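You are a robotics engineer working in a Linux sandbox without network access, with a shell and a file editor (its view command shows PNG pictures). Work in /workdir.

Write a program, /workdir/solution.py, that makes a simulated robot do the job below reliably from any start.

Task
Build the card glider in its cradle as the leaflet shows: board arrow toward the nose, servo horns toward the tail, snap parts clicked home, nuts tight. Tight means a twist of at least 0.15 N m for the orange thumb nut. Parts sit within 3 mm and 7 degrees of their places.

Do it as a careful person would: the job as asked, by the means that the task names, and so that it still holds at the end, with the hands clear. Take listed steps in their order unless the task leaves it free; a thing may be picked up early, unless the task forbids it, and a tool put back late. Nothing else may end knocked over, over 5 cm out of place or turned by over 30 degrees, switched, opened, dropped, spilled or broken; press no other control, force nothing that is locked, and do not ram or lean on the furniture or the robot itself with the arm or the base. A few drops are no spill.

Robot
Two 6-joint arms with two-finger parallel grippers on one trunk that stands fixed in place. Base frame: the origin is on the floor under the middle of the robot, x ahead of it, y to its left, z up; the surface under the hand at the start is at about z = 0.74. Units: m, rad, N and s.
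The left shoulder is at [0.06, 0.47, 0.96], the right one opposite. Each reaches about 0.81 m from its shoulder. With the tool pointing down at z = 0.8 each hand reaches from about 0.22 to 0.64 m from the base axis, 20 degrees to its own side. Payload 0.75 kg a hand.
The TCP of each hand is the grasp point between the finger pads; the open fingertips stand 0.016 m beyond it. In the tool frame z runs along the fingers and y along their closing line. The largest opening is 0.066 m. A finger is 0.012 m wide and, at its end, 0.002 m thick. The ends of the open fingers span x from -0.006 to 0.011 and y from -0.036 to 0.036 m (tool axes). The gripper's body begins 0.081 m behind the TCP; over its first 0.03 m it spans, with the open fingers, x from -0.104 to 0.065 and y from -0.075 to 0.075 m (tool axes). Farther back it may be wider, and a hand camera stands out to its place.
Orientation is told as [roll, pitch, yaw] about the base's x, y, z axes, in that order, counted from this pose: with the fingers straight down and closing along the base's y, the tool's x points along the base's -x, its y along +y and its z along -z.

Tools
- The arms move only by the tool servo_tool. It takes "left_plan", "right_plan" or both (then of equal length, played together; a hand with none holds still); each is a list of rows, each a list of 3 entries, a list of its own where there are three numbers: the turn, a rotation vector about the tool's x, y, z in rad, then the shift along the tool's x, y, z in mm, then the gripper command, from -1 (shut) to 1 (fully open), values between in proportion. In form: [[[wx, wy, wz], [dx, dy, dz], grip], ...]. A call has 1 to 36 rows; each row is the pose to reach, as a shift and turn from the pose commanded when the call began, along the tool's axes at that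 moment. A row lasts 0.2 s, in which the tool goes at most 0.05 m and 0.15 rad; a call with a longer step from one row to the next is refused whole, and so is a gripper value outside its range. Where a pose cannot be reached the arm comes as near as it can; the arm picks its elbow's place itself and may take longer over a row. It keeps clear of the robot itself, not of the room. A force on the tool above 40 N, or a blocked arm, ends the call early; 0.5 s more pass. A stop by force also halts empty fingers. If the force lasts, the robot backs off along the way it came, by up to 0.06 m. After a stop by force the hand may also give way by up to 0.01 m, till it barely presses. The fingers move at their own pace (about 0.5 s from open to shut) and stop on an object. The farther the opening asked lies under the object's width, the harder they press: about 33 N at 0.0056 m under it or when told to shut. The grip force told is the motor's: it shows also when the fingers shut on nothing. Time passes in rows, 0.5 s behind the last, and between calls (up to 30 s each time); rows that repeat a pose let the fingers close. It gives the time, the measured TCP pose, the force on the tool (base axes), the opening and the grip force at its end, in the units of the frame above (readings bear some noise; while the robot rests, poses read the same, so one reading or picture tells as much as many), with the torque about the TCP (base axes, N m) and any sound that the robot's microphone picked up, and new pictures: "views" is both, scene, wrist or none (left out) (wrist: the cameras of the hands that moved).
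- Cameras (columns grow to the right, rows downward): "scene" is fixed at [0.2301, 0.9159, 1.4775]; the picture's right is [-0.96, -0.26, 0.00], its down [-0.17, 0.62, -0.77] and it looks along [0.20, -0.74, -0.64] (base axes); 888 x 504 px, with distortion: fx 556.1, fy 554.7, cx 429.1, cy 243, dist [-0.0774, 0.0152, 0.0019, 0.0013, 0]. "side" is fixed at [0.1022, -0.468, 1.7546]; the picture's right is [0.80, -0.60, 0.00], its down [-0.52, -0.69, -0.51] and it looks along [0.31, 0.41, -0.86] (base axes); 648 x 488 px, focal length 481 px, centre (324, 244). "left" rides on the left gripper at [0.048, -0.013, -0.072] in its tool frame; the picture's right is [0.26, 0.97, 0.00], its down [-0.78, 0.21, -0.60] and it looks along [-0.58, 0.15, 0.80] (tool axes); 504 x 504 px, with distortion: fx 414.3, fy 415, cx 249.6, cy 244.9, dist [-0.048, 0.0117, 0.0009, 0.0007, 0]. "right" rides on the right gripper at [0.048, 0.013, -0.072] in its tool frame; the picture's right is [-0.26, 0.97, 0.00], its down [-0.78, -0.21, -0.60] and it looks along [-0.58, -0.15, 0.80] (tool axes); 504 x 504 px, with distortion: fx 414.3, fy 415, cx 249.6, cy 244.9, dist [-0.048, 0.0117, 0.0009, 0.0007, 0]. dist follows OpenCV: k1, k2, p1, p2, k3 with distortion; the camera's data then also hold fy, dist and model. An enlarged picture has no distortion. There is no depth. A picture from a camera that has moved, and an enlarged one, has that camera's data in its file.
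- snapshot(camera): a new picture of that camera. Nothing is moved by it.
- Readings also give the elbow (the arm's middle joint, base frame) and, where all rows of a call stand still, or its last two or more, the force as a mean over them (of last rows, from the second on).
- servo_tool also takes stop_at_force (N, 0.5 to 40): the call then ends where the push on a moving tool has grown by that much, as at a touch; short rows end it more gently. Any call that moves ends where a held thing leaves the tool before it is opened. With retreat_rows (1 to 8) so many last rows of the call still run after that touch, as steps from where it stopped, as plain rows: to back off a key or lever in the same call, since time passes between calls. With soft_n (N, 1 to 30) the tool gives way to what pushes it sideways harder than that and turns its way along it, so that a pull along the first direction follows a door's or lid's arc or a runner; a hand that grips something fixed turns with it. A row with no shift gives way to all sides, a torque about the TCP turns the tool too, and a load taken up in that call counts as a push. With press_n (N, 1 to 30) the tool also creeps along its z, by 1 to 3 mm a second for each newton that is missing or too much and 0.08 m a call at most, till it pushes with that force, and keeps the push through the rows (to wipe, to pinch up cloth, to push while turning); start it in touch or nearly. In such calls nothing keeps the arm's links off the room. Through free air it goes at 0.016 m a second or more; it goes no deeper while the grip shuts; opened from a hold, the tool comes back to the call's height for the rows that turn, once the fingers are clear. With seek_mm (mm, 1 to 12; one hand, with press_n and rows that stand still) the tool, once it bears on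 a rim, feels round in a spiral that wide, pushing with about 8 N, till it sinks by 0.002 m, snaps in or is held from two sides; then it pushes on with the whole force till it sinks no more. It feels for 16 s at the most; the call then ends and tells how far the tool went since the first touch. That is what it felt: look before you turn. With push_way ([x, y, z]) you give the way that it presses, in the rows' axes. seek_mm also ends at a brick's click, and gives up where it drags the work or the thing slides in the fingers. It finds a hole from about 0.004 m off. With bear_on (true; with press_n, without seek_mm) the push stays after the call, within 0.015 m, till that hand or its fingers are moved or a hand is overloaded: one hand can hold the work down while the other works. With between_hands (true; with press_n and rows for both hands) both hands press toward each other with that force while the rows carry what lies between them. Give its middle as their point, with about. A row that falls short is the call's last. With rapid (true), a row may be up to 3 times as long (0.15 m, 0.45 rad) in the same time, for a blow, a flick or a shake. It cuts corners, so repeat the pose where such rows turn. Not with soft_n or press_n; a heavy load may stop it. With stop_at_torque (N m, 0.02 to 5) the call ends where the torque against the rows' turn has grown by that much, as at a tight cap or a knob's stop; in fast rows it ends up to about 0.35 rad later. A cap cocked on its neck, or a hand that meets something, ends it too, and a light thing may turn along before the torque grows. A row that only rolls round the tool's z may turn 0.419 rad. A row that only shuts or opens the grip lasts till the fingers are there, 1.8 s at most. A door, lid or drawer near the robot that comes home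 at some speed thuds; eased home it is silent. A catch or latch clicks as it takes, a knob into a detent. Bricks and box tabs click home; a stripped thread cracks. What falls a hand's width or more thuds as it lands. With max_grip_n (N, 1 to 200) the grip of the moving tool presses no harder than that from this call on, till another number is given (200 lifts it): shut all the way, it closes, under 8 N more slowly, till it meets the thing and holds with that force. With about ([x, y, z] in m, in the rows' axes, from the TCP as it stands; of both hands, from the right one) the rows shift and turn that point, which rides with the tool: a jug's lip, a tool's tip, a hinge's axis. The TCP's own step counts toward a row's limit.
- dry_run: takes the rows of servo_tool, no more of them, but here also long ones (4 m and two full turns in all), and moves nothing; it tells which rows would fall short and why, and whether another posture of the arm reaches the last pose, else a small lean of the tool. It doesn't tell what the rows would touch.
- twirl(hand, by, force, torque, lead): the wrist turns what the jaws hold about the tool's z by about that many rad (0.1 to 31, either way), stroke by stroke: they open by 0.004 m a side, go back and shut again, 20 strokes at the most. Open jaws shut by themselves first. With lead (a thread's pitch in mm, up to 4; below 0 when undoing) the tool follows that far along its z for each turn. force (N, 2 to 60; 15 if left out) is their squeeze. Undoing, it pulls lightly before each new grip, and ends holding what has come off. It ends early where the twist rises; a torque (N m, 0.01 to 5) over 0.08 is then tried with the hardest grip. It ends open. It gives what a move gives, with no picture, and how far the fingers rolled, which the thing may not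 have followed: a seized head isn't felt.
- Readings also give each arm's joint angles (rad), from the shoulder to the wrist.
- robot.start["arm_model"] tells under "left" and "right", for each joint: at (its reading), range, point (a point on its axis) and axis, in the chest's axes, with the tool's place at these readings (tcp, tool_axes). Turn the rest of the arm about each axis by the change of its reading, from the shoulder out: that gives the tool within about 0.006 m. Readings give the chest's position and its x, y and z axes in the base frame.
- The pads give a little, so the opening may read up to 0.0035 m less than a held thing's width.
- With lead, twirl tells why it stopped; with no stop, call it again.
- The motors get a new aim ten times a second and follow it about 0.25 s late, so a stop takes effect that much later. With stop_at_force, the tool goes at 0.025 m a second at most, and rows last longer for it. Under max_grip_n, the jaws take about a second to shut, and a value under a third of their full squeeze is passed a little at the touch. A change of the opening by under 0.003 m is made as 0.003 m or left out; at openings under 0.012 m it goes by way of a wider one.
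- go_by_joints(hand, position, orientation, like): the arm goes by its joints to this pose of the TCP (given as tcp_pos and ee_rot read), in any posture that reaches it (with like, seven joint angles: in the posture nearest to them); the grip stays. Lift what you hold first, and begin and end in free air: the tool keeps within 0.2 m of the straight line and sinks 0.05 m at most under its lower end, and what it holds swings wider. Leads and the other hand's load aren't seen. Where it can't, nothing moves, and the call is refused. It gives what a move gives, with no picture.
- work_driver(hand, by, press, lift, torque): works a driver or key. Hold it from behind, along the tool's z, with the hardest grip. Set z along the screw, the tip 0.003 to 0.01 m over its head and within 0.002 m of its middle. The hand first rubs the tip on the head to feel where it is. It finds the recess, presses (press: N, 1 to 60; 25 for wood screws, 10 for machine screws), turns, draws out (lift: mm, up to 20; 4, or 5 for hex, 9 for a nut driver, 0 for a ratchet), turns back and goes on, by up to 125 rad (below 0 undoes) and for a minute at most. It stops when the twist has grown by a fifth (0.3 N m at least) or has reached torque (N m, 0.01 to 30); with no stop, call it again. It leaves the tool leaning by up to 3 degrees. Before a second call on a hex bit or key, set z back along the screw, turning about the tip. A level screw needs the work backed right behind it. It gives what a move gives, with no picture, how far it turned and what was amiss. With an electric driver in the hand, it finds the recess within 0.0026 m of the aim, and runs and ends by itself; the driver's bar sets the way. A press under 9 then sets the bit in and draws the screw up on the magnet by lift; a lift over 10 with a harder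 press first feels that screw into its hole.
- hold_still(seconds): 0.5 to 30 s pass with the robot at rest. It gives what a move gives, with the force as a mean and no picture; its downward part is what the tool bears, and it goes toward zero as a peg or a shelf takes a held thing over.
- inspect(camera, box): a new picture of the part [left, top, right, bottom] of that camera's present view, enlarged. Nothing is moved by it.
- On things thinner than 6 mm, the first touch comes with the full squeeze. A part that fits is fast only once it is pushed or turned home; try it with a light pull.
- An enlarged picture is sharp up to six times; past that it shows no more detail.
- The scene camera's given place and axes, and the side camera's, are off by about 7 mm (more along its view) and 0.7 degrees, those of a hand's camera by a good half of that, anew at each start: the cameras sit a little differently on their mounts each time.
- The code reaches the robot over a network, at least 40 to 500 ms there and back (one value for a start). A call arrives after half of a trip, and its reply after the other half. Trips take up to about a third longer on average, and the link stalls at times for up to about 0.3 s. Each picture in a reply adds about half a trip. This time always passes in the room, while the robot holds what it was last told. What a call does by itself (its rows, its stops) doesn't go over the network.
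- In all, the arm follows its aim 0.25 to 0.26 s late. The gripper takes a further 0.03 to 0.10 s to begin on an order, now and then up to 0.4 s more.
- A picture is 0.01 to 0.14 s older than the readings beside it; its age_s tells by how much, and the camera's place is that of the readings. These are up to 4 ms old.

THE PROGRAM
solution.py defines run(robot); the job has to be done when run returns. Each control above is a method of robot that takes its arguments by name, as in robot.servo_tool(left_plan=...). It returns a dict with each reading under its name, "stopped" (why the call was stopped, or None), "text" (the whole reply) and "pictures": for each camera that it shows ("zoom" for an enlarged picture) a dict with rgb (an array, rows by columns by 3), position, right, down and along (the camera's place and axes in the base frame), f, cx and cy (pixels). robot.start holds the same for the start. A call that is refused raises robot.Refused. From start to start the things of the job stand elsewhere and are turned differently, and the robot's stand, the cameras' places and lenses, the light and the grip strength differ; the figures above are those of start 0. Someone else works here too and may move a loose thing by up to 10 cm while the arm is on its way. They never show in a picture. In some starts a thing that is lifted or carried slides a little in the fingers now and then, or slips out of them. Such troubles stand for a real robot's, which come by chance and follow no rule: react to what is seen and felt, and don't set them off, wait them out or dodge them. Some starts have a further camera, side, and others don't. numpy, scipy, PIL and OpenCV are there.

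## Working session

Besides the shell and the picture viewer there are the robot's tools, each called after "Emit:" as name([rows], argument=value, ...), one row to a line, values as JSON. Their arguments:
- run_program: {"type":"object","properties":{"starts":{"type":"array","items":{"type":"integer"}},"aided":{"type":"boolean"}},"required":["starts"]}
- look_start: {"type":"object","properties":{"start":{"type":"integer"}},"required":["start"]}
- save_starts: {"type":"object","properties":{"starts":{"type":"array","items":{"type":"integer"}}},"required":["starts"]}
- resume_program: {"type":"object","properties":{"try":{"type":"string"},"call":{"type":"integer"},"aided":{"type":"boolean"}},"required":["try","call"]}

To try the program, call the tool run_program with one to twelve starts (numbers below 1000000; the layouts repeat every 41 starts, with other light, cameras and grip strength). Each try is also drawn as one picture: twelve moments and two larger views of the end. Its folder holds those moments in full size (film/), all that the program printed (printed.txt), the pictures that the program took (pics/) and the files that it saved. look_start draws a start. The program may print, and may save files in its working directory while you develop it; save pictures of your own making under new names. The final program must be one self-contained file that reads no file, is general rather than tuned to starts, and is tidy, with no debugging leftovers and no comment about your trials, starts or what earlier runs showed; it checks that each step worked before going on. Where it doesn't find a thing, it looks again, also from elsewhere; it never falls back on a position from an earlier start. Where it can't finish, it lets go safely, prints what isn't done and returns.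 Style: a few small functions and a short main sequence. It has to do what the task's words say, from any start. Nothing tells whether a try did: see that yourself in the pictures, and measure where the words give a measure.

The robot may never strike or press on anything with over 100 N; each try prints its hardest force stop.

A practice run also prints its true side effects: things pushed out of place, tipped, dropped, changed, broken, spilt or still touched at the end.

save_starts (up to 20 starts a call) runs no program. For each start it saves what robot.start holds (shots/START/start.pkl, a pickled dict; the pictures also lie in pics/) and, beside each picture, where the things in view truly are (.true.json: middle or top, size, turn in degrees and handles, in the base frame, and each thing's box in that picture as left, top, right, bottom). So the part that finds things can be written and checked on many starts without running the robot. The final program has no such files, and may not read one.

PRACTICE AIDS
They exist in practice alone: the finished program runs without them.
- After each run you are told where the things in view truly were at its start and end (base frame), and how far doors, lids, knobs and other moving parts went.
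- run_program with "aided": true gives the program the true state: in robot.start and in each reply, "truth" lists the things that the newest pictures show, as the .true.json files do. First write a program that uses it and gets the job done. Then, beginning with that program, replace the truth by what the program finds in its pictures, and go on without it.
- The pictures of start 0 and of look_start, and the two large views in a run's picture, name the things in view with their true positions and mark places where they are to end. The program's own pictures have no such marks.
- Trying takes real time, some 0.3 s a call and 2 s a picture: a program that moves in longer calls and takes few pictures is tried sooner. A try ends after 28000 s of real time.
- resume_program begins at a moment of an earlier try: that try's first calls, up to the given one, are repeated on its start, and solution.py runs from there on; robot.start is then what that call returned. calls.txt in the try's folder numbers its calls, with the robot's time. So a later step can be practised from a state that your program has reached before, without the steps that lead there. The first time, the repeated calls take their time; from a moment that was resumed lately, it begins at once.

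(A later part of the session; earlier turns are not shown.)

```bash
cd /workdir; cat src/07_move.py src/08_plan.py
```

```text
# ---------------------------------------------------------------- getting about


def hand_room(things, tool, opening):
    """By how much (mm) the hand stays clear of the things and the table, beyond the room that it should keep."""
    points, margins = hand_points(round(opening))
    points = carry(tool, points)
    return (np.minimum(clearance(things, points), points[:, 2] - TABLE_Z) - margins).min()


def arm_room(things, arm, joints):
    """The same for the hand, the forearm and what is held."""
    tool = arm.tool_at(joints)
    elbow = (pose(arm.shoulder) @ spin(z=joints[0]) @ spin(y=joints[1] + ELBOW_OFFSET) @ shift(z=UPPER_ARM))[:3, 3]
    forearm = np.linspace(elbow, carry(tool, (0, 0, -HAND)), 10)
    rooms = [hand_room(things, tool, arm.opening), clearance(things[1:] or things, forearm).min() - 50]
    if arm.held:
        points = carry(tool @ arm.in_hand, arm.held.shape.points)
        rooms.append(min(clearance(things, points).min(), points[:, 2].min() - TABLE_Z))
    return min(rooms)


def way_out(things, arm, joints, length):
    """The joint angles this far off, about upward or back along the fingers, that the roomiest straight way leads to."""
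    tool = arm.tool_at(joints)
    slanted = [turn((0, 0, heading * DEG)) @ (slope, 0, 1) for slope in (0.35, 1) for heading in range(0, 360, 45)]
    goals = [pose(length * way) @ tool for way in unit(np.array([(0, 0, 1), -tool[:3, 2], *slanted]))]

    def tightness(end):
        return sum(np.exp(-arm_room(things, arm, between) / 6) for between in np.linspace(joints, end, 6)[1:])

    return min((arm.joints_for(goal) for goal in goals if arm.strain(goal) < np.inf), key=tightness, default=joints)


def raised(arm, joints, rise):
    wrist = carry(forward(arm.shoulder, joints), (0, 0, -HAND)) - arm.shoulder
    angle = min(rise / norm(wrist[:2]), joints[1] - JOINT_LOW[1])
    return np.clip(joints + (0, -angle, 0, 0, angle, 0), np.minimum(joints, JOINT_LOW), np.maximum(joints, JOINT_HIGH))


def travel(bench, arm, goal):
    """Takes a hand to a goal, with the other one out of its way."""
    for other in bench.arms:
        if other is not arm and not other.parked:
            park(bench, other)
    arm.parked = False
    swing(bench, arm, arm.joints_for(goal))


def swing(bench, arm, goal):
    """Brings the hand into the open, lifts it as far as needed, swings it over, and lowers it to these joint angles."""
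    things, paths = bench.things(), []
    start, end = (joints if arm_room(things, arm, joints) > 15 else way_out(things, arm, joints, 50) for joints in (arm.joints, goal))
    hub = arm.joints_for(shift(330, 330 * arm.sign, 1000) @ DOWN)
    hub[5] = (start[5] + end[5]) / 2
    wanted = min(arm_room(things, arm, start) - 2, arm_room(things, arm, end) - 2, 20)
    for by_hub, rise in [(False, 0), (False, 35), (False, 70), (False, 120), (True, 40), (True, 120), (False, 220), (True, 220)]:
        path = [start, raised(arm, start, rise), *[hub] * by_hub, raised(arm, end, rise), end]
        room = min(arm_room(things, arm, joints) for a, b in zip(path, path[1:])
                   for joints in np.linspace(a, b, int(abs((b - a) * (30, 30, 30, 12, 12, 8)).max()) + 2))
        paths.append((room, [arm.joints, *path, goal]))
        if room > wanted:
            break
    room, path = max(paths, key=lambda entry: entry[0])
    log('swing', arm.side, by_hub, rise, 'room', room, 'wanted', wanted, 'out', start is not arm.joints, end is not goal)  #D
    if room < min(wanted, 2):
        raise Trouble(f'no clear way for the {arm.side} arm')
    arm.follow([b for a, b in zip(path, path[1:]) if norm(b - a) > 0.001] or [goal])


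def park(bench, arm):
    swing(bench, arm, arm.joints_for(shift(300, 520 * arm.sign, 1000) @ DOWN))
    arm.parked = True


def nearest_arm(bench, point):
    return min(bench.arms, key=lambda arm: norm(point - arm.shoulder))


def view(bench, arm, target, distance, side=0.0, roll=0.0, high=0.0):
    """Takes a picture of a point from about this far and from `side` degrees off the arm's own direction,
    with the point `high` degrees above the picture's middle."""
    poses, things = [], bench.things()
    heading = np.arctan2(*(np.array(target) - arm.shoulder)[1::-1])
    for aside, slant, scale in itertools.product((0, 20, -20, 45, -45), (10, 20, 30, 40, 50), (1, 1.25)):
        aimed = pose(target) @ spin(z=heading + (side + aside) * DEG) @ spin(y=-slant * DEG) @ DOWN @ spin(z=(90 + roll) * DEG)
        tool = aimed @ shift(z=-distance * scale) @ spin(x=-high * DEG) @ inv(arm.mount())
        poses.append((arm.strain(tool) + abs(aside) / 40 + slant / 20 + 6 * (scale - 1), tool))
    for cost, tool in sorted(poses, key=lambda entry: entry[0]):
        if cost < np.inf and arm_room(things, arm, arm.joints_for(tool)) > 30:
            travel(bench, arm, tool)
            return arm.look()
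    raise Trouble(f'no view for the {arm.side} arm')


def calibrate(bench, arm):
    """Looks at the cradle from several sides, which tells where it stands and where the arm truly is."""
    seen, knows_camera = 0, False
    for distance, side, roll in [(380, 0, 0), (300, 30, 50), (260, -20, -70), (330, 0, 130), (340, -30, 20), (280, 20, -30)]:
        picture = view(bench, arm, carry(bench.cradle, (-20, 0, 30)), distance, side * arm.sign, roll * arm.sign)
        knows_camera = knows_camera or sight_fingers(picture)
        picture.locate()
        seen += sight_cradle(bench, picture) is not None
        if seen and bench.leaflet is None:
            sight_leaflet(bench, view(bench, arm, (660, 60, 800), 480, 35 * arm.sign))
        if seen == 4 and knows_camera:
            return
    raise Trouble(f'the {arm.side} hand camera does not make out the cradle')


def survey(bench, arm, side=0.0):
    """Looks over the arm's half of the table for loose parts; gives the pictures."""
    pictures = []
    for x, y in [(310, 70), (560, 100), (620, 310), (620, 530), (340, 530), (340, 300)]:
        pictures.append(view(bench, arm, (x, (y if arm.sign > 0 else 20 - 0.88 * y), TABLE_Z), 400, side))
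        sight_parts(bench, pictures[-1])
    return pictures


# ---------------------------------------------------------------- choosing how to take a part

# The middle between the pads, the axis along which they close, the width there, how far the fingertips reach
# beyond the middle, and whether the hold suits fitting.
WING_HOLDS = [((0, 0, 6), 'x', 60, 3.5, True), ((0, 0, 7.5), 'y', 28, 3, False)]
HOLDS = {
    'board': [((0, 0, 6.5), 'x', 40, 3.5, True), *[((0, y, 6.5), 'x', 40, 3.5, False) for y in (17, -17)],
              *[((x, 0, 7), 'y', 48, 3.5, False) for x in (17.5, -17.5)]],
    'receiver': [((0, 0, 13.5), 'x', 20, 5, True), ((0, 0, 13.5), 'y', 34, 5, True),
                 *[((0, y, 15), 'x', 20, 3.5, False) for y in (12, -12)]],
    'battery': [((0, 0, 14), 'x', 30, 5, True), ((0, 0, 14), 'y', 60, 5, True),
                *[((0, y, 14), 'x', 30, 5, False) for y in (18, -18)]],
    'boom': [((66, 0, 13), 'y', 28, 5, True), *[((x, 0, 13), 'y', 28, 5, False) for x in (20, -35)],
             *[((x, y, 11), 'z', 22, 4.5, False) for x in (5, -25, 45) for y in (9, -9)]],
    'servo': [((2, 0, 25), 'y', 13, 3.5, True), ((2, 0, 15), 'y', 13, 4, False), ((0, 0, 20), 'x', 38, 4, False)],
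    'tailplane': [((0, 0, 7.5), 'y', 22, 3, True), ((0, 0, 6), 'x', 44, 3.5, True)],
    'fin': [((0, 0, 8), 'y', 18, 4, True), ((0, 0, 7.5), 'x', 44, 4, True), *[((0, y, 7), 'z', 14, 2.5, False) for y in (6, -6)]],
    'left wing': WING_HOLDS, 'right wing': WING_HOLDS,
    'nut': [((0, 0, 12), 'y', 24, 4, True)],
    'hatch': [((0, 0, 15), 'y', 12, 5, True), ((0, 0, 15), 'x', 44, 5, True)],
    'nose': [((-16, 0, 12), 'y', 56, 5, True), ((0, 0, 8), 'x', 59, 4.5, False)]}
CLOSING = {'x': spin(z=np.pi / 2), 'y': np.eye(4), 'z': spin(x=np.pi / 2)}
STAND_OFF, COST_OF_A_CARRY = 70, 7
# A hand may also come at a part turned or tilted by these angles; the fingers square the part up as they shut.
SKEWS = np.array(list(itertools.product((0, 12, -12, 24, -24), (0, 13, -13)))) * DEG
SKEW_COSTS = SKEWS.any(1) + ((SKEWS / (0.25, 0.2)) ** 2).sum(1)


class Grasp:
    """A way to hold a part: `tool` is the tool's pose in the part's frame, `skewed` are its poses for the SKEWS."""

    def __init__(self, hold, flip, lean):
        middle, axis, self.width, depth, self.fits = hold
        face = np.pi / 2 * np.round(lean / (91 * DEG))
        hand = spin(y=lean - face) @ spin(z=flip) @ DOWN @ shift(z=depth - 3 * abs(np.sin(2 * lean))) @ inv(TIP)
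        self.skewed = shift(*middle) @ CLOSING[axis] @ spin(y=face) @ [spin(z=yaw) @ spin(x=tilt) for yaw, tilt in SKEWS] @ hand
        self.tool, self.spans = self.skewed[0], self.width / np.cos(SKEWS[:, 0]) + abs(np.tan(SKEWS)) @ (22, 10)


@lru_cache(None)
def grasps(kind):
    return list(itertools.starmap(Grasp, itertools.product(HOLDS[kind], (0, np.pi), np.arange(-180, 180, 7.5) * DEG)))


def efforts(arm, tools):
    """The price of each tool pose, from the arm's strain, the lean, and whether it has been tried in vain."""
    prices, lean = np.full(len(tools), np.inf, np.float32), np.arccos(np.clip(-tools[:, 2, 2], -1, 1)) / DEG
    fair = lean < 62
    prices[fair] = arm.strain(tools[fair]) + (lean[fair] / 35) ** 2 + (tools[fair, 2, 1] / 0.6) ** 2
    for tried in arm.tried:
        prices += 4 * ((norm(tools[:, :3, 3] - tried[:3, 3], axis=1) < 12) & ((tools * tried)[:, :3, :3].sum((1, 2)) > 2.9))
    return prices


def squint(arm, tools, target):
    """The price of having a target off the middle of the hand camera's view."""
    cameras = tools @ arm.mount()
    return 3 * (1 - (unit(target - cameras[:, :3, 3]) * cameras[:, :3, 2]).sum(1))


def crowding(room):
    return np.where(room < -1.5, np.inf, 1.5 * (1 - np.minimum(room, 1)) ** 2)


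class Relief:
    """A coarse map of how high things stand on the table, for a first guess at the hand's room."""

    def __init__(self, things):
        heights = np.full((128, 160), TABLE_Z, np.float32)
        for shape, where in things:
            points = carry(where, shape.points)
            np.maximum.at(heights, self.cells(points), points[:, 2])
        self.heights = cv2.dilate(heights, np.ones((3, 3)))

    @staticmethod
    def cells(points):
        return np.clip(points[..., 0] // 10, 0, 127).astype(int), np.clip(points[..., 1] // 10 + 80, 0, 159).astype(int)

    def room(self, tools):
        points = tools[:, :3, :3] @ HAND_BODY.outline[::3].T + tools[:, :3, 3:]
        margins = 0.8 + 0.07 * (TIP[2, 3] - HAND_BODY.corners[:, 2])
        over_table = (tools[:, 2, :3] @ HAND_BODY.corners.T + tools[:, 2, 3:] - TABLE_Z - margins).min(1)
        return np.minimum(over_table, (points[:, 2] - self.heights[self.cells(points.swapaxes(1, 2))]).min(1) - 8)


class Station:
    """A hand on a part where it takes the part up (with a `skew` number), stands it on the table or seats it."""

    def __init__(self, things, arm, grasp, where, price=0.0, skew=None, seating=False):
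        self.things, self.arm, self.grasp, self.where, self.tool = things, arm, grasp, where, where @ grasp.skewed[skew or 0]
        self.above = shift(z=45) @ self.tool if seating else self.tool @ shift(z=-STAND_OFF)
        room, self.opening, needed = -np.inf, WIDEST, 1.0 if skew is None else 2.5
        for side in (needed + 0.6, 4.5, 7) if arm.strain(self.above) < np.inf else ():
            opening = min(grasp.spans[skew or 0] + 2 * side, WIDEST)
            wider = min(self.room(opening), (opening - grasp.spans[skew or 0]) / 2 - needed, 1)
            if wider < max(room, -1.5):
                break
            room, self.opening = wider, opening
        self.cost = price + crowding(room)

    def room(self, opening):
        room = np.inf
        for share in (0, 0.2, 0.5):
            if room > -1.5:
                room = min(room, hand_room(self.things, pose(share * (self.above - self.tool)[:3, 3]) @ self.tool, opening))
        return room


def best_taking(things, arm, grasp, where, prices):
    """The cheapest station for taking a part up with a grasp, given the prices of its skews."""
    best = None
    for skew in np.argsort(prices):
        if best is None or prices[skew] < best.cost:
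            station = Station(things, arm, grasp, where, prices[skew], skew)
            best = station if best is None or station.cost < best.cost else best
    return best


def ways_to_release(kind, rests):
    """The turns at which a part may be let go: upright, at these rests, or tilted toward them so far that it
    just falls upright."""
    turns = [np.eye(4)]
    for rest in rests:
        if rest[2, 2] < 0.7:
            axis = unit(np.cross(rest[2, :3], (0, 0, 1))) * DEG
            tipping = np.argmax(np.diff([SHAPES[kind].poise(spin(*angle * axis)) for angle in range(90)]) < 0)
            turns += [rest, spin(*7.5 * axis), spin(*min(tipping - 10, 43) * axis)]
    return turns


def fallen(shape, where):
    """The pose in which a part comes to lie when it is let go on the table in one of these ways."""
    righting = unit(np.cross(where[:3, 2], (0, 0, 1))) * np.arccos(np.clip(where[2, 2], -1, 1)) * (where[2, 2] > 0.7)
    return lying(shape, carry(where, shape.balance), 0, pose(axes=turn(righting) @ where[:3, :3]))


def free_spots(bench, part, rests):
    """Poses at which a part may be let go on free table, at places that lie well apart."""
    things = bench.things(part) + [(shadow(STEPS), bench.cradle)]
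    places = np.array(list(itertools.product(range(250, 620, 20), range(-440, 560, 20), [TABLE_Z + 5])))
    room, chosen, spots = clearance(things, places), [], []
    for place in places[np.argsort(-room, kind='stable')[:(room > 28).sum()]]:
        if all(norm(place - other) > 70 for other in chosen):
            chosen.append(place)
    for rest, yaw in itertools.product(ways_to_release(part.kind, rests), range(0, 180 if part.kind in SYMMETRY else 360, 30)):
        where = lying(part.shape, (0, 0), yaw * DEG, rest)
        points = carry(where, part.shape.outline)[None] + np.array(chosen)[:, None] * (1, 1, 0)
        room = clearance(things, points.reshape(-1, 3)).reshape(len(chosen), -1)
        room = np.min([room, points[..., 0] - 215, 640 - points[..., 1]], axis=(0, 2))
        spots += [shift(*place[:2]) @ where for place in np.array(chosen)[room > 18]]
    return spots


def present_rest(part):
    rests = [twin for rest in all_rests(part.kind) for twin in twins(part.kind, rest)]
    return max(rests, key=lambda rest: rest[2, :3] @ part.where[2, :3])


def best_route(costs, starts, ends):
    """The cheapest series of (taking, pose, hand) from a start to an end, given costs[taking, pose, hand]."""
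    to_go, layers = np.where(ends, 0, np.inf).astype(np.float32), []
    while len(layers) < 4 and COST_OF_A_CARRY * (len(layers) + 1) < min([np.inf] + [total.min() for total, _, _ in layers]):
        leaving = costs[0] + to_go[:, None]
        taking = costs[1] + (leaving.min(0) + COST_OF_A_CARRY)
        to_go = taking.min(1)
        layers.append((to_go[:starts], leaving, taking))
    carries = np.argmin([total.min() for total, _, _ in layers]) + 1
    at, route = layers[carries - 1][0].argmin(), []
    for _, leaving, taking in layers[:carries][::-1] if layers[carries - 1][0][at] < np.inf else ():
        hand = taking[at].argmin()
        route.append((1, at, hand))
        at = leaving[:, hand].argmin()
        route.append((0, at, hand))
    return route


def plan(bench, part, spots=(), seat=None, in_view=None):
    """The stations at which a part is in turn taken and let go on its way to a seat, if need be by way of spots
    on the table; without a seat, to a spot where it stands upright. Empty if there is no way."""
    things, every = bench.things(part), grasps(part.kind)
    starts, seats = twins(part.kind, part.where), [] if seat is None else twins(part.kind, seat)
    poses = np.array([[*starts, *seats, *spots], [*starts, *seats, *(fallen(part.shape, spot) for spot in spots)]])
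    roles = np.repeat(['start', 'seat', 'spot'], [len(starts), len(seats), len(spots)])
    hands, skewed = list(itertools.product(bench.arms, every)), np.array([grasp.skewed for grasp in every])
    distinct, index = np.unique(poses.reshape(-1, 4, 4).round(4), axis=0, return_inverse=True)
    index, relief, known = index.reshape(2, -1), Relief(things), {}
    prices = np.array([np.hstack([efforts(arm, where @ skewed[:, 0]) for arm in bench.arms]) for where in distinct])
    by_skew = [np.hstack([efforts(arm, where @ skewed.reshape(-1, 4, 4)) for arm in bench.arms]).reshape(len(hands), -1)
               + SKEW_COSTS for where in starts]
    prices[index[1, roles == 'start']] = np.min(by_skew, 2)
    for i in index[0, roles == 'seat']:
        prices[i] = 2 * prices[i] + np.hstack([squint(arm, distinct[i] @ skewed[:, 0], in_view) for arm in bench.arms])
        prices[i, [not grasp.fits for _, grasp in hands]] = np.inf
    useful = np.flatnonzero((prices < np.inf).sum(0) > 1)
    costs, falls = prices[:, useful], np.float32(5 * norm(poses[0, :, 2, :3] - poses[1, :, 2, :3], axis=1))
    for i in np.unique(index[:, roles == 'spot']):
        possible = costs[i] < np.inf
        costs[i, possible] += crowding(relief.room(distinct[i] @ skewed[useful[possible] % len(every), 0]))
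    costs = np.array([costs[index[0]] + falls[:, None], costs[index[1]]])
    costs[0, roles == 'start'], costs[1, roles == 'seat'] = np.inf, np.inf
    while len(useful):
        route = best_route(costs, len(starts), roles == 'seat' if seats else (roles == 'spot') & (poses[1, :, 2, 2] > 0.9))
        if all(key in known for key in route):
            return [known[key] for key in route]
        for key in set(route) - set(known):
            taking, i, hand = *key[:2], useful[key[2]]
            price = prices[index[taking, i], hand] + (0 if taking else falls[i])
            known[key] = (best_taking(things, *hands[hand], starts[i], by_skew[i][hand]) if roles[i] == 'start' else
                          Station(things, *hands[hand], poses[taking, i], price, 0 if taking else None, roles[i] == 'seat'))
            costs[key] = known[key].cost
    return []


def total_cost(stations):
    return sum(station.cost + COST_OF_A_CARRY / 2 for station in stations) or np.inf


def plan_to_seat(bench, part, seat, in_view):
    """Goes straight to the seat where that is easy, else by way of the table."""
    direct = plan(bench, part, (), seat, in_view)
    if total_cost(direct) < 2 * COST_OF_A_CARRY + 2:
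        return direct
    stations = plan(bench, part, free_spots(bench, part, [present_rest(part)]), seat, in_view)
    if not stations and part.where[2, 2] < 0.8:
        return plan(bench, part, free_spots(bench, part, all_rests(part.kind)), seat, in_view)
    return stations
```

```bash
cd /workdir; cat src/09_work.py src/10_nut.py
```

```text
# ---------------------------------------------------------------- taking parts up and putting them down


# Half the size of the lettering that alone tells the top of a plain box, and the rolls that leave its outline the same.
LETTERING = {'receiver': ((3, 13), (0, 90, -90, 180)), 'battery': ((7, 18), (0, 180))}


def sight_again(bench, picture, part, reach):
    """A new sighting of a loose part near where it is thought to be."""
    others = bench.around(picture, part)
    found = best_part(picture, part.kind, [part.where], others, picture.depths(others), reach)
    log('again', part.kind, found.score, gap(part.where, found.where))  #D
    show(picture, [(part.shape, found.where)], others, part.kind)  #D
    return found


def lettering(picture, part, where, depths):
    """Above 0 if the picture shows lettering on the top of a box at this pose, below 0 if that face is plain."""
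    half = np.array(LETTERING[part.kind][0])
    points = carry(where, np.insert(pixel_grid(-half, half, 0.5).reshape(-1, 2), 2, 2 * part.shape.half[2], axis=1))
    column, row = np.clip(np.rint(picture.pixels(points)).astype(int), 0, picture.size - 1).T
    seen = depths[row, column] > norm(points - picture.eye, axis=1)
    if seen.mean() < 0.6 or unit(picture.eye - points.mean(0)) @ where[:3, 2] < 0.3:
        return 0.0
    low, high = np.percentile(picture.smooth[row, column].min(1)[seen], (15, 92))
    return np.log((high + 10) / (low + 10)) - 0.25


def sight_closely(bench, picture, part):
    """A new sighting of a loose part that tells which way up and round it lies, and whether it leans."""
    kind, shape, others = part.kind, part.shape, bench.around(picture, part)
    centre, heading = carry(part.where, shape.balance), np.arctan2(part.where[1, 0], part.where[0, 0])
    depths = picture.depths(others)
    likely = [[part.where]] + [[lying(shape, centre, heading + half, rest)] for rest in usual_rests(kind) for half in (0, np.pi)]
    tumbled = [[shift(*centre[:2]) @ where for where in lyings(kind, [rest])] for rest in all_rests(kind)]

    def merit(found):
        usual = max(found.where[2, :3] @ rest[2, :3] for rest in usual_rests(kind))
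        return found.score * np.interp(usual, (0.94, 0.99, 0.9995), (0.92, 0.96, 1))

    level = sorted((best_part(picture, kind, guesses, others, depths, 20) for guesses in likely + tumbled), key=merit)
    leaning = [best_part(picture, kind, [found.where], others, depths, 0, 10) for found in level[-4:] if found.score]
    found = max(level + leaning, key=merit)
    if kind in LETTERING and found.score:
        rolled = [found.where @ shift(*shape.middle) @ spin(y=roll * DEG) @ shift(*-shape.middle) for roll in LETTERING[kind][1]]
        log('lettering', np.array([lettering(picture, part, where, depths) for where in rolled]))  #D
        found.where = max(rolled, key=lambda where: lettering(picture, part, where, depths) + 0.01 * where[2, 2])
    log('closely', kind, found.score, 'level', np.array([f.score for f in level[-4:]]), 'lean', np.array([f.score for f in leaning]), gap(part.where, found.where), 'up', found.where[2, :3], 'truth', truth_error(found, DEV['truth'] or []))  #D
    show(picture, [(shape, found.where)], others, kind)  #D
    return found


def renew(bench, part, found, least):
    """Takes over a new sighting of a loose part, or forgets the part if that is too poor."""
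    if found.score < least:
        bench.loose.remove(part)
        raise Trouble(f'the {part.kind} is not where it was')
    part.where = found.where
    return found.score


def inspect(bench, part):
    """Looks from near by at a loose part and at what lies beside it."""
    picture = view(bench, nearest_arm(bench, part.middle), part.middle, 170 + part.shape.radius, high=10)
    if clearance([(CRADLE, bench.cradle)], part.middle[None])[0] < 60:
        sight_cradle(bench, picture)
    part.score = renew(bench, part, sight_closely(bench, picture, part), 0.42)
    for other in bench.loose:
        if other is not part and norm(other.middle - part.middle) < other.shape.radius + 90:
            found = sight_again(bench, picture, other, 8)
            other.where = found.where if found.score > 0.6 else other.where
    afloat = carry(part.where, part.shape.corners)[:, 2].min() - TABLE_Z
    part.where = shift(z=-afloat * (afloat < 4)) @ part.where


def sight_held(bench, picture):
    """Measures how the held part sits in the fingers; it may have slid or turned in them."""
    arm, others, best = picture.arm, bench.around(picture, picture.arm.held), None
    frame = inv(arm.in_hand) @ TIP
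    for mm, degrees, spans in [((1, 0.7, 1), 0.7, (16, 8, 4)), ((4, 0.7, 4), (1, 6, 1), (40, 16, 8, 4)),
                               ((5, 2, 5), (5, 14, 5), (70, 30, 12, 6, 4))]:
        fit = Fit(picture, arm.held.shape, picture.tool @ arm.in_hand, doubt(mm, degrees, frame), others, spans)
        log('held', arm.held.kind, fit.score, fit.count, gap(frame, inv(fit.where) @ picture.tool @ TIP)) if best is None or fit.score > best.score + 0.05 else None  #D
        best = fit if best is None or fit.score > best.score + 0.05 else best
    show(picture, [(arm.held.shape, best.where)], others, 'held')  #D
    if best.score < 0.3:
        raise Trouble(f'the {arm.held.kind} sits badly in the fingers')
    arm.in_hand = inv(picture.tool) @ best.where


def close_in(arm, goal):
    """Moves the last bit along the fingers to a grasp, keeping to the line."""
    for back in (14, 0):
        stop = goal @ shift(z=-back)
        arm.follow(arm.line(stop), 0.3)
        for _ in range(6):
            miss = apart(stop, arm.tool, TIP[:3, 3])
            log('   close', back, miss, DEV['last'][arm.side + '_force'])  #D
            if miss[2] < -2:
                arm.follow(arm.line(stop), 0.3)
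            elif norm(miss[:2]) > 1 or not (back or miss[2] < 1.5 or arm.lift > 7):
                arm.trim(stop, TIP[:3, 3], 0 if back else np.clip(miss[2] - 0.5, 0, 3))
            else:
                break
        if back and norm(miss[:2]) > 4:
            raise Trouble(f'the {arm.side} hand does not get to its place')


def take(bench, part, station):
    """Picks a loose part up, looking at it twice more on the way."""
    arm, grasp, reach = station.arm, station.grasp, inv(part.where) @ station.tool
    arm.tried.append(station.tool)
    arm.grip = WIDEST
    travel(bench, arm, station.above)
    score = renew(bench, part, sight_again(bench, arm.look(), part, 12), 0.33)
    arm.grip = station.opening
    arm.follow(arm.line(part.where @ reach @ shift(z=-28)), 0.5)
    renew(bench, part, sight_again(bench, arm.look(), part, 4), 0.6 * score)
    close_in(arm, part.where @ reach)
    miss = gap(part.where @ reach, arm.tool)
    arm.set_grip(0, max_grip_n=200)
    log('shut', arm.opening, grasp.width, miss)  #D
    if not -4.5 < arm.opening - grasp.width < 1.5:
        let_go(arm, station.opening, (station.above - station.tool)[:3, 3])
        raise Trouble(f'the fingers missed the {part.kind}')
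    arm.held, arm.held_width, arm.grasp = part, arm.opening, grasp
    arm.in_hand = inv(grasp.tool @ nudge(miss * (1, 0, 1, 0, 1, 0)))
    bench.loose.remove(part)
    arm.follow([way_out(bench.things(), arm, arm.joints, 40)], 0.4)
    sight_held(bench, arm.look())


def let_go(arm, opening, away=(0, 0, 45)):
    arm.held = None
    arm.set_grip(opening)
    arm.follow(arm.line(pose(away) @ arm.tool), 0.4)
    arm.grip = WIDEST


def set_down(bench, station):
    """Lowers the held part till it bears on the table, and lets go."""
    arm, part = station.arm, station.arm.held
    travel(bench, arm, shift(z=35) @ station.where @ inv(arm.in_hand))
    goal = station.where @ inv(arm.in_hand)
    arm.follow(arm.line(shift(z=7) @ goal), 0.4)
    for _ in range(16):
        off = apart(goal, arm.tool, TIP[:3, 3])
        log('   down', off, DEV['last'][arm.side + '_force'])  #D
        if arm.lift > 7 and off[2] < 7 or off[2] < -9:
            break
        arm.trim(goal, TIP[:3, 3], 2.5)
    arm.relax()
    part.where = fallen(part.shape, shift(*off[:2]) @ station.where)
    bench.loose.append(part)
    let_go(arm, station.opening, (station.above - station.tool)[:3, 3])


def put_away(bench, arm):
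    """Sets the held part down on the handiest free spot."""
    things, spots = bench.things(), np.array(free_spots(bench, arm.held, [present_rest(arm.held)]))
    tools = spots @ inv(arm.in_hand)
    prices = efforts(arm, tools) + crowding(Relief(things).room(tools)) + norm(tools[:, :3, 3] - arm.tool[:3, 3], axis=1) / 200
    stations = [Station(things, arm, arm.grasp, spots[i], prices[i]) for i in np.argsort(prices)[:12]]
    set_down(bench, min(stations, key=lambda station: station.cost))


# ---------------------------------------------------------------- fitting parts

# For each kind: how far above its seat it meets it, at which x of its own, whether it snaps in, and by how much
# it keeps off the fuselage's wall (along x) on its way down.
JOINS = {
    'board': (7.3, 0, True, 0), 'receiver': (6.5, 0, False, 0), 'battery': (6.5, 0, False, 0),
    'boom': (14.3, 69.5, True, -3), 'servo': (19, 0, False, 0), 'tailplane': (22, 0, False, 0), 'fin': (12, 0, True, 0),
    'left wing': (22.3, 15, False, 0), 'right wing': (22.3, 15, False, 0), 'nut': (12.3, 0, False, 0),
    'hatch': (5, 0, True, 0), 'nose': (14.3, -14, True, 3)}
NUT_TRAVEL = 7.0


def base_of(bench, seat):
    """What a seat is on, as (shape, pose) pairs in the cradle's frame: the tail so far, or else the fuselage."""
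    tail = [(part.shape, part.where) for part in bench.fitted if part.kind in ('boom', 'tailplane')]
    return tail if tail and seat[0, 3] < -100 else [(HULL, np.eye(4))]


def sight_seat(bench, picture, seat):
    """Where a seat is as this picture has it, also if the glider has shifted in its cradle."""
    cradle, base = sight_cradle(bench, picture), base_of(bench, seat)
    cradle = bench.cradle if cradle is None else cradle
    shape, others = joined(base), bench.around(picture, *(shape for shape, _ in base))
    firm, shifted = (Fit(picture, shape, cradle, doubt(mm, degrees, seat), others, spans)
                     for mm, degrees, spans in [(1, 0.5, (20, 8, 4)), (7, 2.5, (70, 30, 12, 6, 4))])
    log('base', firm.score, firm.count, gap(cradle @ seat, firm.where @ seat), 'shifted', shifted.score, gap(cradle @ seat, shifted.where @ seat))  #D
    fit = shifted if shifted.score > firm.score + 0.12 else firm
    show(picture, [(shape, fit.where)], others, 'base')  #D
    return (fit.where if fit.score > 0.45 and fit.count > 60 else cradle) @ seat


def take_aim(bench, arm, seat):
    """Where the seat is, from a picture that also tells how the part is held."""
    picture = arm.look()
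    target = sight_seat(bench, picture, seat)
    sight_held(bench, picture)
    log('OFF', gap(target, picture.tool @ arm.in_hand))  #D
    return target


def lower(arm, goal, point, entry, floor):
    """Lowers the held part to `floor` mm above its seat, feeling about where it bears; gives the height reached."""
    touches, free = 0, 5.2
    for _ in range(50):
        off = apart(goal, arm.tool, point)
        log('   lower', off, 'lead %.0f' % (1000 * (arm.aim - arm.joints)[1]), DEV['last'][arm.side + '_force'])  #D
        if off[2] > entry + 2:
            free = np.clip(arm.lift, free, 7.5)
        bearing, inside = arm.lift > free + 1.3, off[2] < entry - 2.5
        touches += bearing
        if off[2] < floor + 1.2 or touches > 12 or (bearing and inside and off[2] < floor + 3):
            break
        if bearing and touches % 3 == 0:
            log('   wiggle')  #D
            arm.wiggle(0.001 * touches + 0.002)
        elif bearing:
            arm.trim(goal, point, -1.5 * (arm.lift > free + 3.3))
        elif inside:
            arm.trim(goal, point, np.clip(off[2] - floor, 1.5, 4))
        else:
            steady = norm(off[:2]) < max(0.8, (off[2] - entry - 1) / 2) or off[2] < entry + 1
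            arm.trim(goal, point, steady * np.clip((off[2] - entry) / 2, 1.5, 4))
    return off[2]


def snap_home(arm, point):
    """Pushes the part down, harder and harder until it clicks; tells whether it did."""
    for force in (5, 10, 15, 20, 24, 27, 30):
        if arm.snapped or arm.press(point, force)['stopped']:
            break
        log('   push', force, carry(arm.tool, point), DEV['last'][arm.side + '_force'])  #D
    arm.relax()
    return arm.snapped


def put_in(bench, station, seat):
    """Brings the held part to its seat, puts it in and lets go."""
    arm, part = station.arm, station.arm.held
    (entry, mate, snaps, aside), floor = JOINS[part.kind], NUT_TRAVEL * (part.kind == 'nut')
    arm.tried.append(station.tool)
    travel(bench, arm, shift(z=entry + 25) @ station.where @ shift(x=aside) @ inv(arm.in_hand))
    for _ in range(3):
        target = take_aim(bench, arm, seat)
        arm.follow(arm.line(target @ shift(aside, 0, entry + 6) @ inv(arm.in_hand)), 0.4)
        target, arm.snapped = take_aim(bench, arm, seat), False
        point = carry(arm.in_hand, (mate, 0, 0))
        checkpoint(bench, 'lined up')  #D
        height = lower(arm, target @ inv(arm.in_hand), point, entry, floor)
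        log('HEIGHT', part.kind, height)  #D
        if height < entry - 2 and snap_home(arm, point) if snaps else height < max(floor + 3, entry - 8):
            arm.relax()
            return let_go(arm, station.opening)
        take_aim(bench, arm, seat)  #D
        arm.follow(arm.line(target @ shift(0, 0, entry + 4) @ inv(arm.in_hand)), 0.3)
    raise Trouble(f'the {part.kind} does not go into its seat')


def check_seated(bench, arm, part, seat):
    """Looks whether a part that was let go lies in its seat; if not, it counts as loose again."""
    picture = arm.look()
    resting, others = sight_seat(bench, picture, seat) @ shift(z=NUT_TRAVEL * (part.kind == 'nut')), bench.around(picture)
    home, off = (Fit(picture, part.shape, resting @ shift(z=rise), doubt((0.7, 0.7, mm), degrees), others, spans)
                 for rise, mm, degrees, spans in [(0, 0.7, 1.5, (10, 5)), (6, 6, 4, (40, 16, 8, 5))])
    miss, clicked = gap(resting, off.where), JOINS[part.kind][2]
    log('FINAL', part.kind, home.score, off.score, gap(resting, home.where), miss)  #D
    show(picture, [(part.shape, home.where)], others, 'final')  #D
    if not clicked and max(home.score, off.score) < 0.25:
        raise Trouble(f'the {part.kind} is gone from its seat')
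    if not clicked and off.score > home.score + 0.08 and (miss[2] > 2.5 or norm(miss[3:]) > 5 * DEG):
        part.where = off.where
        bench.loose.append(part)
        raise Trouble(f'the {part.kind} is not down in its seat')
    part.where = seat
    bench.fitted.append(part)


# ---------------------------------------------------------------- tightening a nut

NUT_POINT, NUT_OPENING = np.array([0, 0, 10.0]), 40.0
SEATED_TWIST, TIGHT_TWIST = 0.16, 0.3


def nut_grip(arm, nut):
    """The tool pose for turning a nut, as upright as the arm's reach allows."""
    heading = np.arctan2(*(nut[:3, 3] - arm.shoulder)[1::-1])
    tools = [shift(*carry(nut, (0, 0, 14))) @ spin(z=heading) @ spin(y=-lean * DEG) @ DOWN @ pose(-NUT_POINT) for lean in range(30)]
    return next((tool for tool in tools if arm.joints_for(tool)[2] > 0.73), tools[-1])


def stroke(arm, nut):
    """Joint angles that turn the fingers clockwise round a nut, as far as the waist and the wrist alone can."""
    start, free = arm.tool, np.eye(6)[[0, 3, 4, 5]]
    centre = np.r_[nut[:2, 3], carry(start, NUT_POINT)[2]]

    def miss(change, angle):
        tool, closing = arm.tool_at(arm.joints + change @ free), turn((0, 0, angle)) @ unit(start[:3, 1] * (1, 1, 0))
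        return np.r_[(carry(tool, NUT_POINT) - centre) * (4, 4, 1), 30 * (tool[:3, 1] - closing)]

    steps = [least_squares(miss, (0, 0, 0, -angle), args=(angle,)) for angle in np.arange(91, -92, -7) * DEG]
    path = [arm.joints + step.x @ free for step in steps if norm(step.fun) < 1.7]
    if len(path) < 5:
        raise Trouble('the hand cannot turn the nut')


def swivel(arm, path):
    """Follows a piece of a stroke with shoulder and elbow still; gives the twist (N m) at its end, from the torque
    reading and from how far the last joint is held back."""
    arm.follow(np.where(np.isin(range(6), (1, 2)), arm.joints, path))
    twist = (STIFFNESS[5] * (arm.aim - arm.joints)[5] / 1000 - arm.torque @ arm.tool[:3, 2]) / 2
    log('   twist', twist, 'roll %.0f' % (arm.joints[5] / DEG), 'miss', apart(arm.tool_at(path[-1]), arm.tool, NUT_POINT)[:3], 1000 * (arm.joints - path[-1])[1:3], 'w', arm.opening, DEV['last'][arm.side + '_force'], DEV['last'][arm.side + '_ft_torque'])  #D
    return twist


def run_down(arm, path):
    """One stroke with a light grip; tells whether the nut met resistance."""
    return any(swivel(arm, leg) > SEATED_TWIST for leg in np.array_split(path[1:], len(path) // 10 + 1))


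def pull_tight(arm, path):
    """The start of a stroke in small steps with a firm grip; tells whether the twist got high enough."""
    twists = [0.0, 0.0]
    for joints in np.vstack([np.linspace(a, b, 4)[1:] for a, b in zip(path[:5], path[1:])]):
        twists.append(swivel(arm, [joints]))
        if twists[-1] > TIGHT_TWIST or min(twists[-3:]) > 0.8 * TIGHT_TWIST:
            return True
    return False


def sight_nut(bench, arm, part):
    """The pose that a nut has when it is tight, and how far above that it is."""
    picture = arm.look()
    seat, others = sight_seat(bench, picture, part.where), bench.around(picture, part)
    fit = Fit(picture, part.shape, seat @ shift(z=4), doubt((1, 1, 4), 0.5), others, (30, 12, 5))
    log('nut', fit.score, gap(seat, fit.where))  #D
    show(picture, [(part.shape, fit.where)], others, 'nut')  #D
    if fit.score < 0.4:
        bench.fitted.remove(part)
        raise Trouble('the nut is not on its stud')
    height = gap(seat, fit.where)[2]
    return fit.where @ shift(z=-height), height


def tighten(bench, part):
    """Runs a nut down its stud, stroke by stroke, and pulls it tight."""
    nut = bench.cradle @ part.where
    arm = nearest_arm(bench, nut[:3, 3])
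    arm.grip = WIDEST
    travel(bench, arm, shift(z=45) @ nut_grip(arm, nut))
    nut, path, seated = sight_nut(bench, arm, part)[0], None, False
    arm.grip = NUT_OPENING
    for _ in range(70):
        if path is None or abs(arm.joints - path[0])[1:3].max() > 0.003:
            close_in(arm, nut_grip(arm, nut))
            arm.relax()
            path = stroke(arm, nut)
            log('stroke', arm.side, len(path), 'lean', np.arccos(-arm.tool[2, 2]) / DEG, apart(nut_grip(arm, nut), arm.tool, NUT_POINT))  #D
        swivel(arm, path[:max(np.searchsorted(path[:, 5], arm.joints[5]), 1)][::-1])
        arm.set_grip(0, max_grip_n=25 if seated else 12)
        if abs(arm.opening - 22.5) > 3:
            raise Trouble('the fingers missed the nut')
        tight, seated = (pull_tight(arm, path), False) if seated else (False, run_down(arm, path))
        arm.relax()
        arm.set_grip(NUT_OPENING)
        if tight:
            arm.grip = WIDEST
            arm.follow(arm.line(shift(z=45) @ nut_grip(arm, nut)), 0.4)
            if sight_nut(bench, arm, part)[1] < 2.5:
                return
            break
    raise Trouble('the nut does not get tight')
```

```bash
cd /workdir; cat src/11_main.py; cat dev/build.py; ls dev; cat dev/env.py; cat tmp/t17.py
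```

```text
# ---------------------------------------------------------------- the job


def search(bench, sides, enough):
    """Looks over the whole table, from one side after another, until enough() holds."""
    for side in sides:
        pictures = [picture for arm in bench.arms if not enough() for picture in survey(bench, arm, side)]
        for picture in pictures:
            if not enough():
                sight_strays(bench, picture)


def recover(bench):
    """After a mishap: lifts the working hand clear, puts down what it holds and looks around for what is lost."""
    for arm in bench.arms:
        if arm.parked:
            continue
        place = np.r_[arm.tool[:2, 3], TABLE_Z]
        if arm.held:
            arm.follow(arm.line(shift(z=25) @ arm.tool), 0.4)
            put_away(bench, arm)
        elif arm.tool[2, 3] < TABLE_Z + 110:
            arm.grip = max(arm.grip, min(arm.opening + 10, WIDEST))
            arm.follow([way_out(bench.things(), arm, arm.joints, 45)], 0.4)
        arm.grip = WIDEST
        for side in (0, 60, -60):
            if bench.missing():
                for part in bench.loose:
                    part.score = min(part.score, 0.5 + norm(part.middle - place) / 800)
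                picture = view(bench, arm, place, 330, side)
                sight_parts(bench, picture)
                sight_strays(bench, picture)


def persist(bench, tries, action, *arguments):
    """Does an action, and starts it over after each mishap."""
    for left in reversed(range(tries)):
        try:
            if left < tries - 1:
                recover(bench)
            return action(bench, *arguments)
        except (Trouble, bench.robot.Refused) as trouble:
            log('TROUBLE', trouble)  #D
            checkpoint(bench, 'trouble')  #D
            if not left:
                raise Trouble(str(trouble)) from trouble


def make_room(bench, step):
    """Moves the loose parts away that the part of this step would overhang."""
    shade = [(shadow([step]), bench.cradle)]
    for part in list(bench.loose):
        if part.kind != step[0] and clearance(shade, carry(part.where, part.shape.points)).min() < 12:
            inspect(bench, part)
            stations = plan(bench, part, free_spots(bench, part, [present_rest(part)]))
            log('ROOM', part.kind, *['| %s w%d o%d c%.1f lean %.0f at %s' % (s.arm.side, s.grasp.width, s.opening, s.cost, np.arccos(-s.tool[2, 2]) / DEG, s.where[:2, 3].round()) for s in stations])  #D
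            if stations:
                take(bench, part, stations[0])
                set_down(bench, stations[1])


def choose(bench, kind, seat):
    """A loose part of this kind, freshly looked at, and its stations on the way to the seat."""
    def candidates():
        return [part for part in bench.loose if part.kind == kind]

    search(bench, (0, 50, -50), candidates)
    parts, in_view = candidates(), carry(bench.cradle, joined(base_of(bench, seat)).middle)
    if len(parts) > 1:
        parts.sort(key=lambda part: total_cost(plan(bench, part, (), bench.cradle @ seat, in_view)))
    for part in parts:
        inspect(bench, part)
        stations = plan_to_seat(bench, part, bench.cradle @ seat, in_view)
        log('PLAN', kind, *['| %s w%d o%d c%.1f lean %.0f at %s' % (s.arm.side, s.grasp.width, s.opening, s.cost, np.arccos(-s.tool[2, 2]) / DEG, s.where[:2, 3].round()) for s in stations])  #D
        if stations:
            return part, stations
    raise Trouble(f'no {kind} is within reach')


def fit(bench, kind, place):
    """Brings a part to its seat, if need be by way of the table."""
    for _ in range(8):
        part, stations = choose(bench, kind, shift(*place))
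        seat = inv(bench.cradle) @ stations[-1].where
        take(bench, part, stations[0])
        if len(stations) == 2:
            put_in(bench, stations[1], seat)
            return check_seated(bench, stations[1].arm, part, seat)
        set_down(bench, stations[1])
        checkpoint(bench, 'set down')  #D
    raise Trouble(f'the {kind} cannot be brought to its seat')


def do_step(bench, number):
    if len(bench.fitted) == number:
        make_room(bench, STEPS[number])
        fit(bench, *STEPS[number])
    if STEPS[number][0] == 'nut':
        tighten(bench, bench.fitted[-1])
    for arm in bench.arms:
        arm.tried.clear()


def get_ready(bench):
    for arm in bench.arms:
        persist(bench, 2, calibrate, arm)
        persist(bench, 2, survey, arm)
    persist(bench, 2, search, (45, -45), lambda: not bench.missing())
    log('LOOSE', 'missing', bench.missing(), [(p.kind, truth_error(p, DEV['all'])) for p in bench.loose if truth_error(p, DEV['all']) is not None and abs(truth_error(p, DEV['all'])).max() > 12])  #D


def clear_hands(bench):
    for arm in bench.arms:
        if arm.held:
            put_away(bench, arm)
        park(bench, arm)


def run(robot):
    bench, done = Bench(robot), 0
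    try:
        get_ready(bench)
        for number in range(len(STEPS)):
            checkpoint(bench, STEPS[number][0])  #D
            persist(bench, 7, do_step, number)
            done += 1
    except Trouble as trouble:
        print(f'Stopped: {trouble}.')
    try:
        persist(bench, 3, clear_hands)
    except Trouble as trouble:
        print(f'The hands could not be cleared: {trouble}.')
    print('Not done: ' + ', '.join(kind for kind, _ in STEPS[done:]) if done < len(STEPS) else 'The glider is built.')
"""usage: build.py [devmain]  -> solution.py (final when no argument)"""
import sys,glob,re
def source(dev):
    s=''.join(open(f).read() for f in sorted(glob.glob('/workdir/src/*.py')))
    if not dev: s=''.join(l for l in s.splitlines(True) if not l.rstrip().endswith('#D'))
    return s
if __name__=='__main__':
    dev=len(sys.argv)>1
    s=source(dev)
    if dev:
        s="import os\nfor _k in ('OMP_NUM_THREADS','OPENBLAS_NUM_THREADS'): os.environ[_k]='1'\n"+s+open('/workdir/dev/hooks.py').read()
        if sys.argv[1]!='-': s+=open(sys.argv[1]).read()
    open('/workdir/solution.py','w').write(s.rstrip()+'\n'); compile(s,'solution.py','exec'); print(len(s.splitlines()),'lines')
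__pycache__
ba0.py
base.py
build.py
c1.py
c2.py
c3.py
c4.py
c5.py
cam.py
drv.py
env.py
fg.py
fg2.py
fg3.py
g1.py
g2.py
g3.py
geo.py
h1.py
hooks.py
lib.py
lib2.py
m
m_a.py
m_b.py
m_c.py
m_j.py
m_j2.py
m_j3.py
m_k.py
m_n.py
m_n2.py
m_p.py
m_survey.py
mont.py
orth.py
py
st1.py
sub.py
import sys,glob,os,json
for _k in ('OMP_NUM_THREADS','OPENBLAS_NUM_THREADS'): os.environ[_k]='1'
sys.path.insert(0,'/workdir/dev')
from build import source
from mont import mont
open('/workdir/tmp/_dev.py','w').write(source(True)+open('/workdir/dev/hooks.py').read())
exec(compile(open('/workdir/tmp/_dev.py').read(),'/workdir/tmp/_dev.py','exec'))
def truth_of(start): 
    out=[]
    for f in sorted(glob.glob(f'/workdir/shots/{start%41}/pics/*.true.json')):
        for t in json.load(open(f))['things']:
            if not any(t['name']==o['name'] and t['centre']==o['centre'] for o in out): out.append(t)
    return out
class Refused(Exception): pass
class Fake:
    """kinematic stand-in"""
    Refused=Refused
    def __init__(s,start=0):
        s.start=pickle.load(open(f'/workdir/shots/{start}/start.pkl','rb')); s.r=dict(s.start); s.r['text']=''; s.t=0
    def go_by_joints(s,**kw): return s.r
    def servo_tool(s,views='none',**kw):
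        for h in ('left','right'):
            if h+'_plan' in kw:
                rows=kw[h+'_plan']; w,d,g=rows[-1]; s.t+=0.5+0.2*len(rows)
                prev=np.eye(4)
                for w_,d_,_ in rows:
                    P=nudge(np.r_[d_,w_]); e=gap(prev,P); assert norm(e[:3])<=50 and norm(e[3:])<=0.15,e; prev=P
                P=pose(1000*np.array(s.r[h+'_tcp_pos']),Rotation.from_euler('xyz',s.r[h+'_ee_rot']).as_matrix())@DOWN@nudge(np.r_[d,w])@inv(DOWN)
                s.r=dict(s.r); s.r[h+'_tcp_pos']=P[:3,3]/1000; s.r[h+'_ee_rot']=Rotation.from_matrix(P[:3,:3]).as_euler('xyz'); s.r[h+'_gripper_width']=(g+1)*0.033; s.r['clock']=s.t
        return s.r
def truth_bench(st,sign=1):
    b=Bench(Fake(st)); c=pickle.load(open('/workdir/tmp/cradles.pkl','rb'))[st]; l=pickle.load(open('/workdir/tmp/leaflets.pkl','rb'))[st]
    if st==23: l=(c[0]+230,c[1]+20,0)
    b.calibration.state[:3]=c; b.cradle_found=True; b.leaflet=shift(l[0],l[1],740)@spin(z=l[2])
    for t in truth_of(st):
        k=NAMES.get(t['name'])
        if k and not any(p.kind==k and norm(p.middle[:2]-1000*np.array(t['centre'][:2]))<5 for p in b.loose):
            roll=t['tilt']*sign if t['tilt']>45 else 0
            w=lying(SHAPES[k],(0,0),t['yaw']*DEG,spin(x=roll*DEG)); b.loose.append(Part(k,shift(*(1000*np.array(t['centre'])-carry(w,SHAPES[k].middle))[:2])@w))
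    return b
from env import *
DEV['shows']=False
def desc(s): return '| %s w%d c%.1f k%.0f l%.0f t%.0f'%(s.arm.side[0],s.grasp.width,s.cost,norm(gap(s.where@s.grasp.tool,s.tool)[3:])/DEG,np.arccos(-s.tool[2,2])/DEG,np.arccos(np.clip(s.where[2,2],-1,1))/DEG)
for st in map(int,sys.argv[1].split(',')):
    b=truth_bench(st,1 if st%2 else -1); print('start',st,'missing',b.missing(),flush=True)
    for k,at in STEPS:
        shade=[(shadow([(k,at)]),b.cradle)]
        for p in list(b.loose):
            if p.kind!=k and clearance(shade,carry(p.where,p.shape.points)).min()<12:
                t=time.time(); m=plan(b,p,free_spots(b,p,[present_rest(p)])); print(' ',st,'ROOM for',k,p.kind,'%.1fs'%(time.time()-t),*map(desc,m),flush=True)
                if m: p.where=fallen(p.shape,m[1].where)
        seat=shift(*at); iv=carry(b.cradle,joined(base_of(b,seat)).middle); t=time.time()
        ps=[p for p in b.loose if p.kind==k]
        if len(ps)>1: ps.sort(key=lambda p: total_cost(plan(b,p,(),b.cradle@seat,iv)))
        m=[]
        for p in ps:
            m=plan_to_seat(b,p,b.cradle@seat,iv)
            if m: break
        if ps:
            if not m or len(m)>2 or max(s.cost for s in m)>4 or time.time()-t>5: print(' ',st,k,'NONE' if not m else '','%.1fs'%(time.time()-t),p.middle[:2].round(),*map(desc,m),flush=True)
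            b.loose.remove(p)
        b.fitted.append(Part(k,seat))
```

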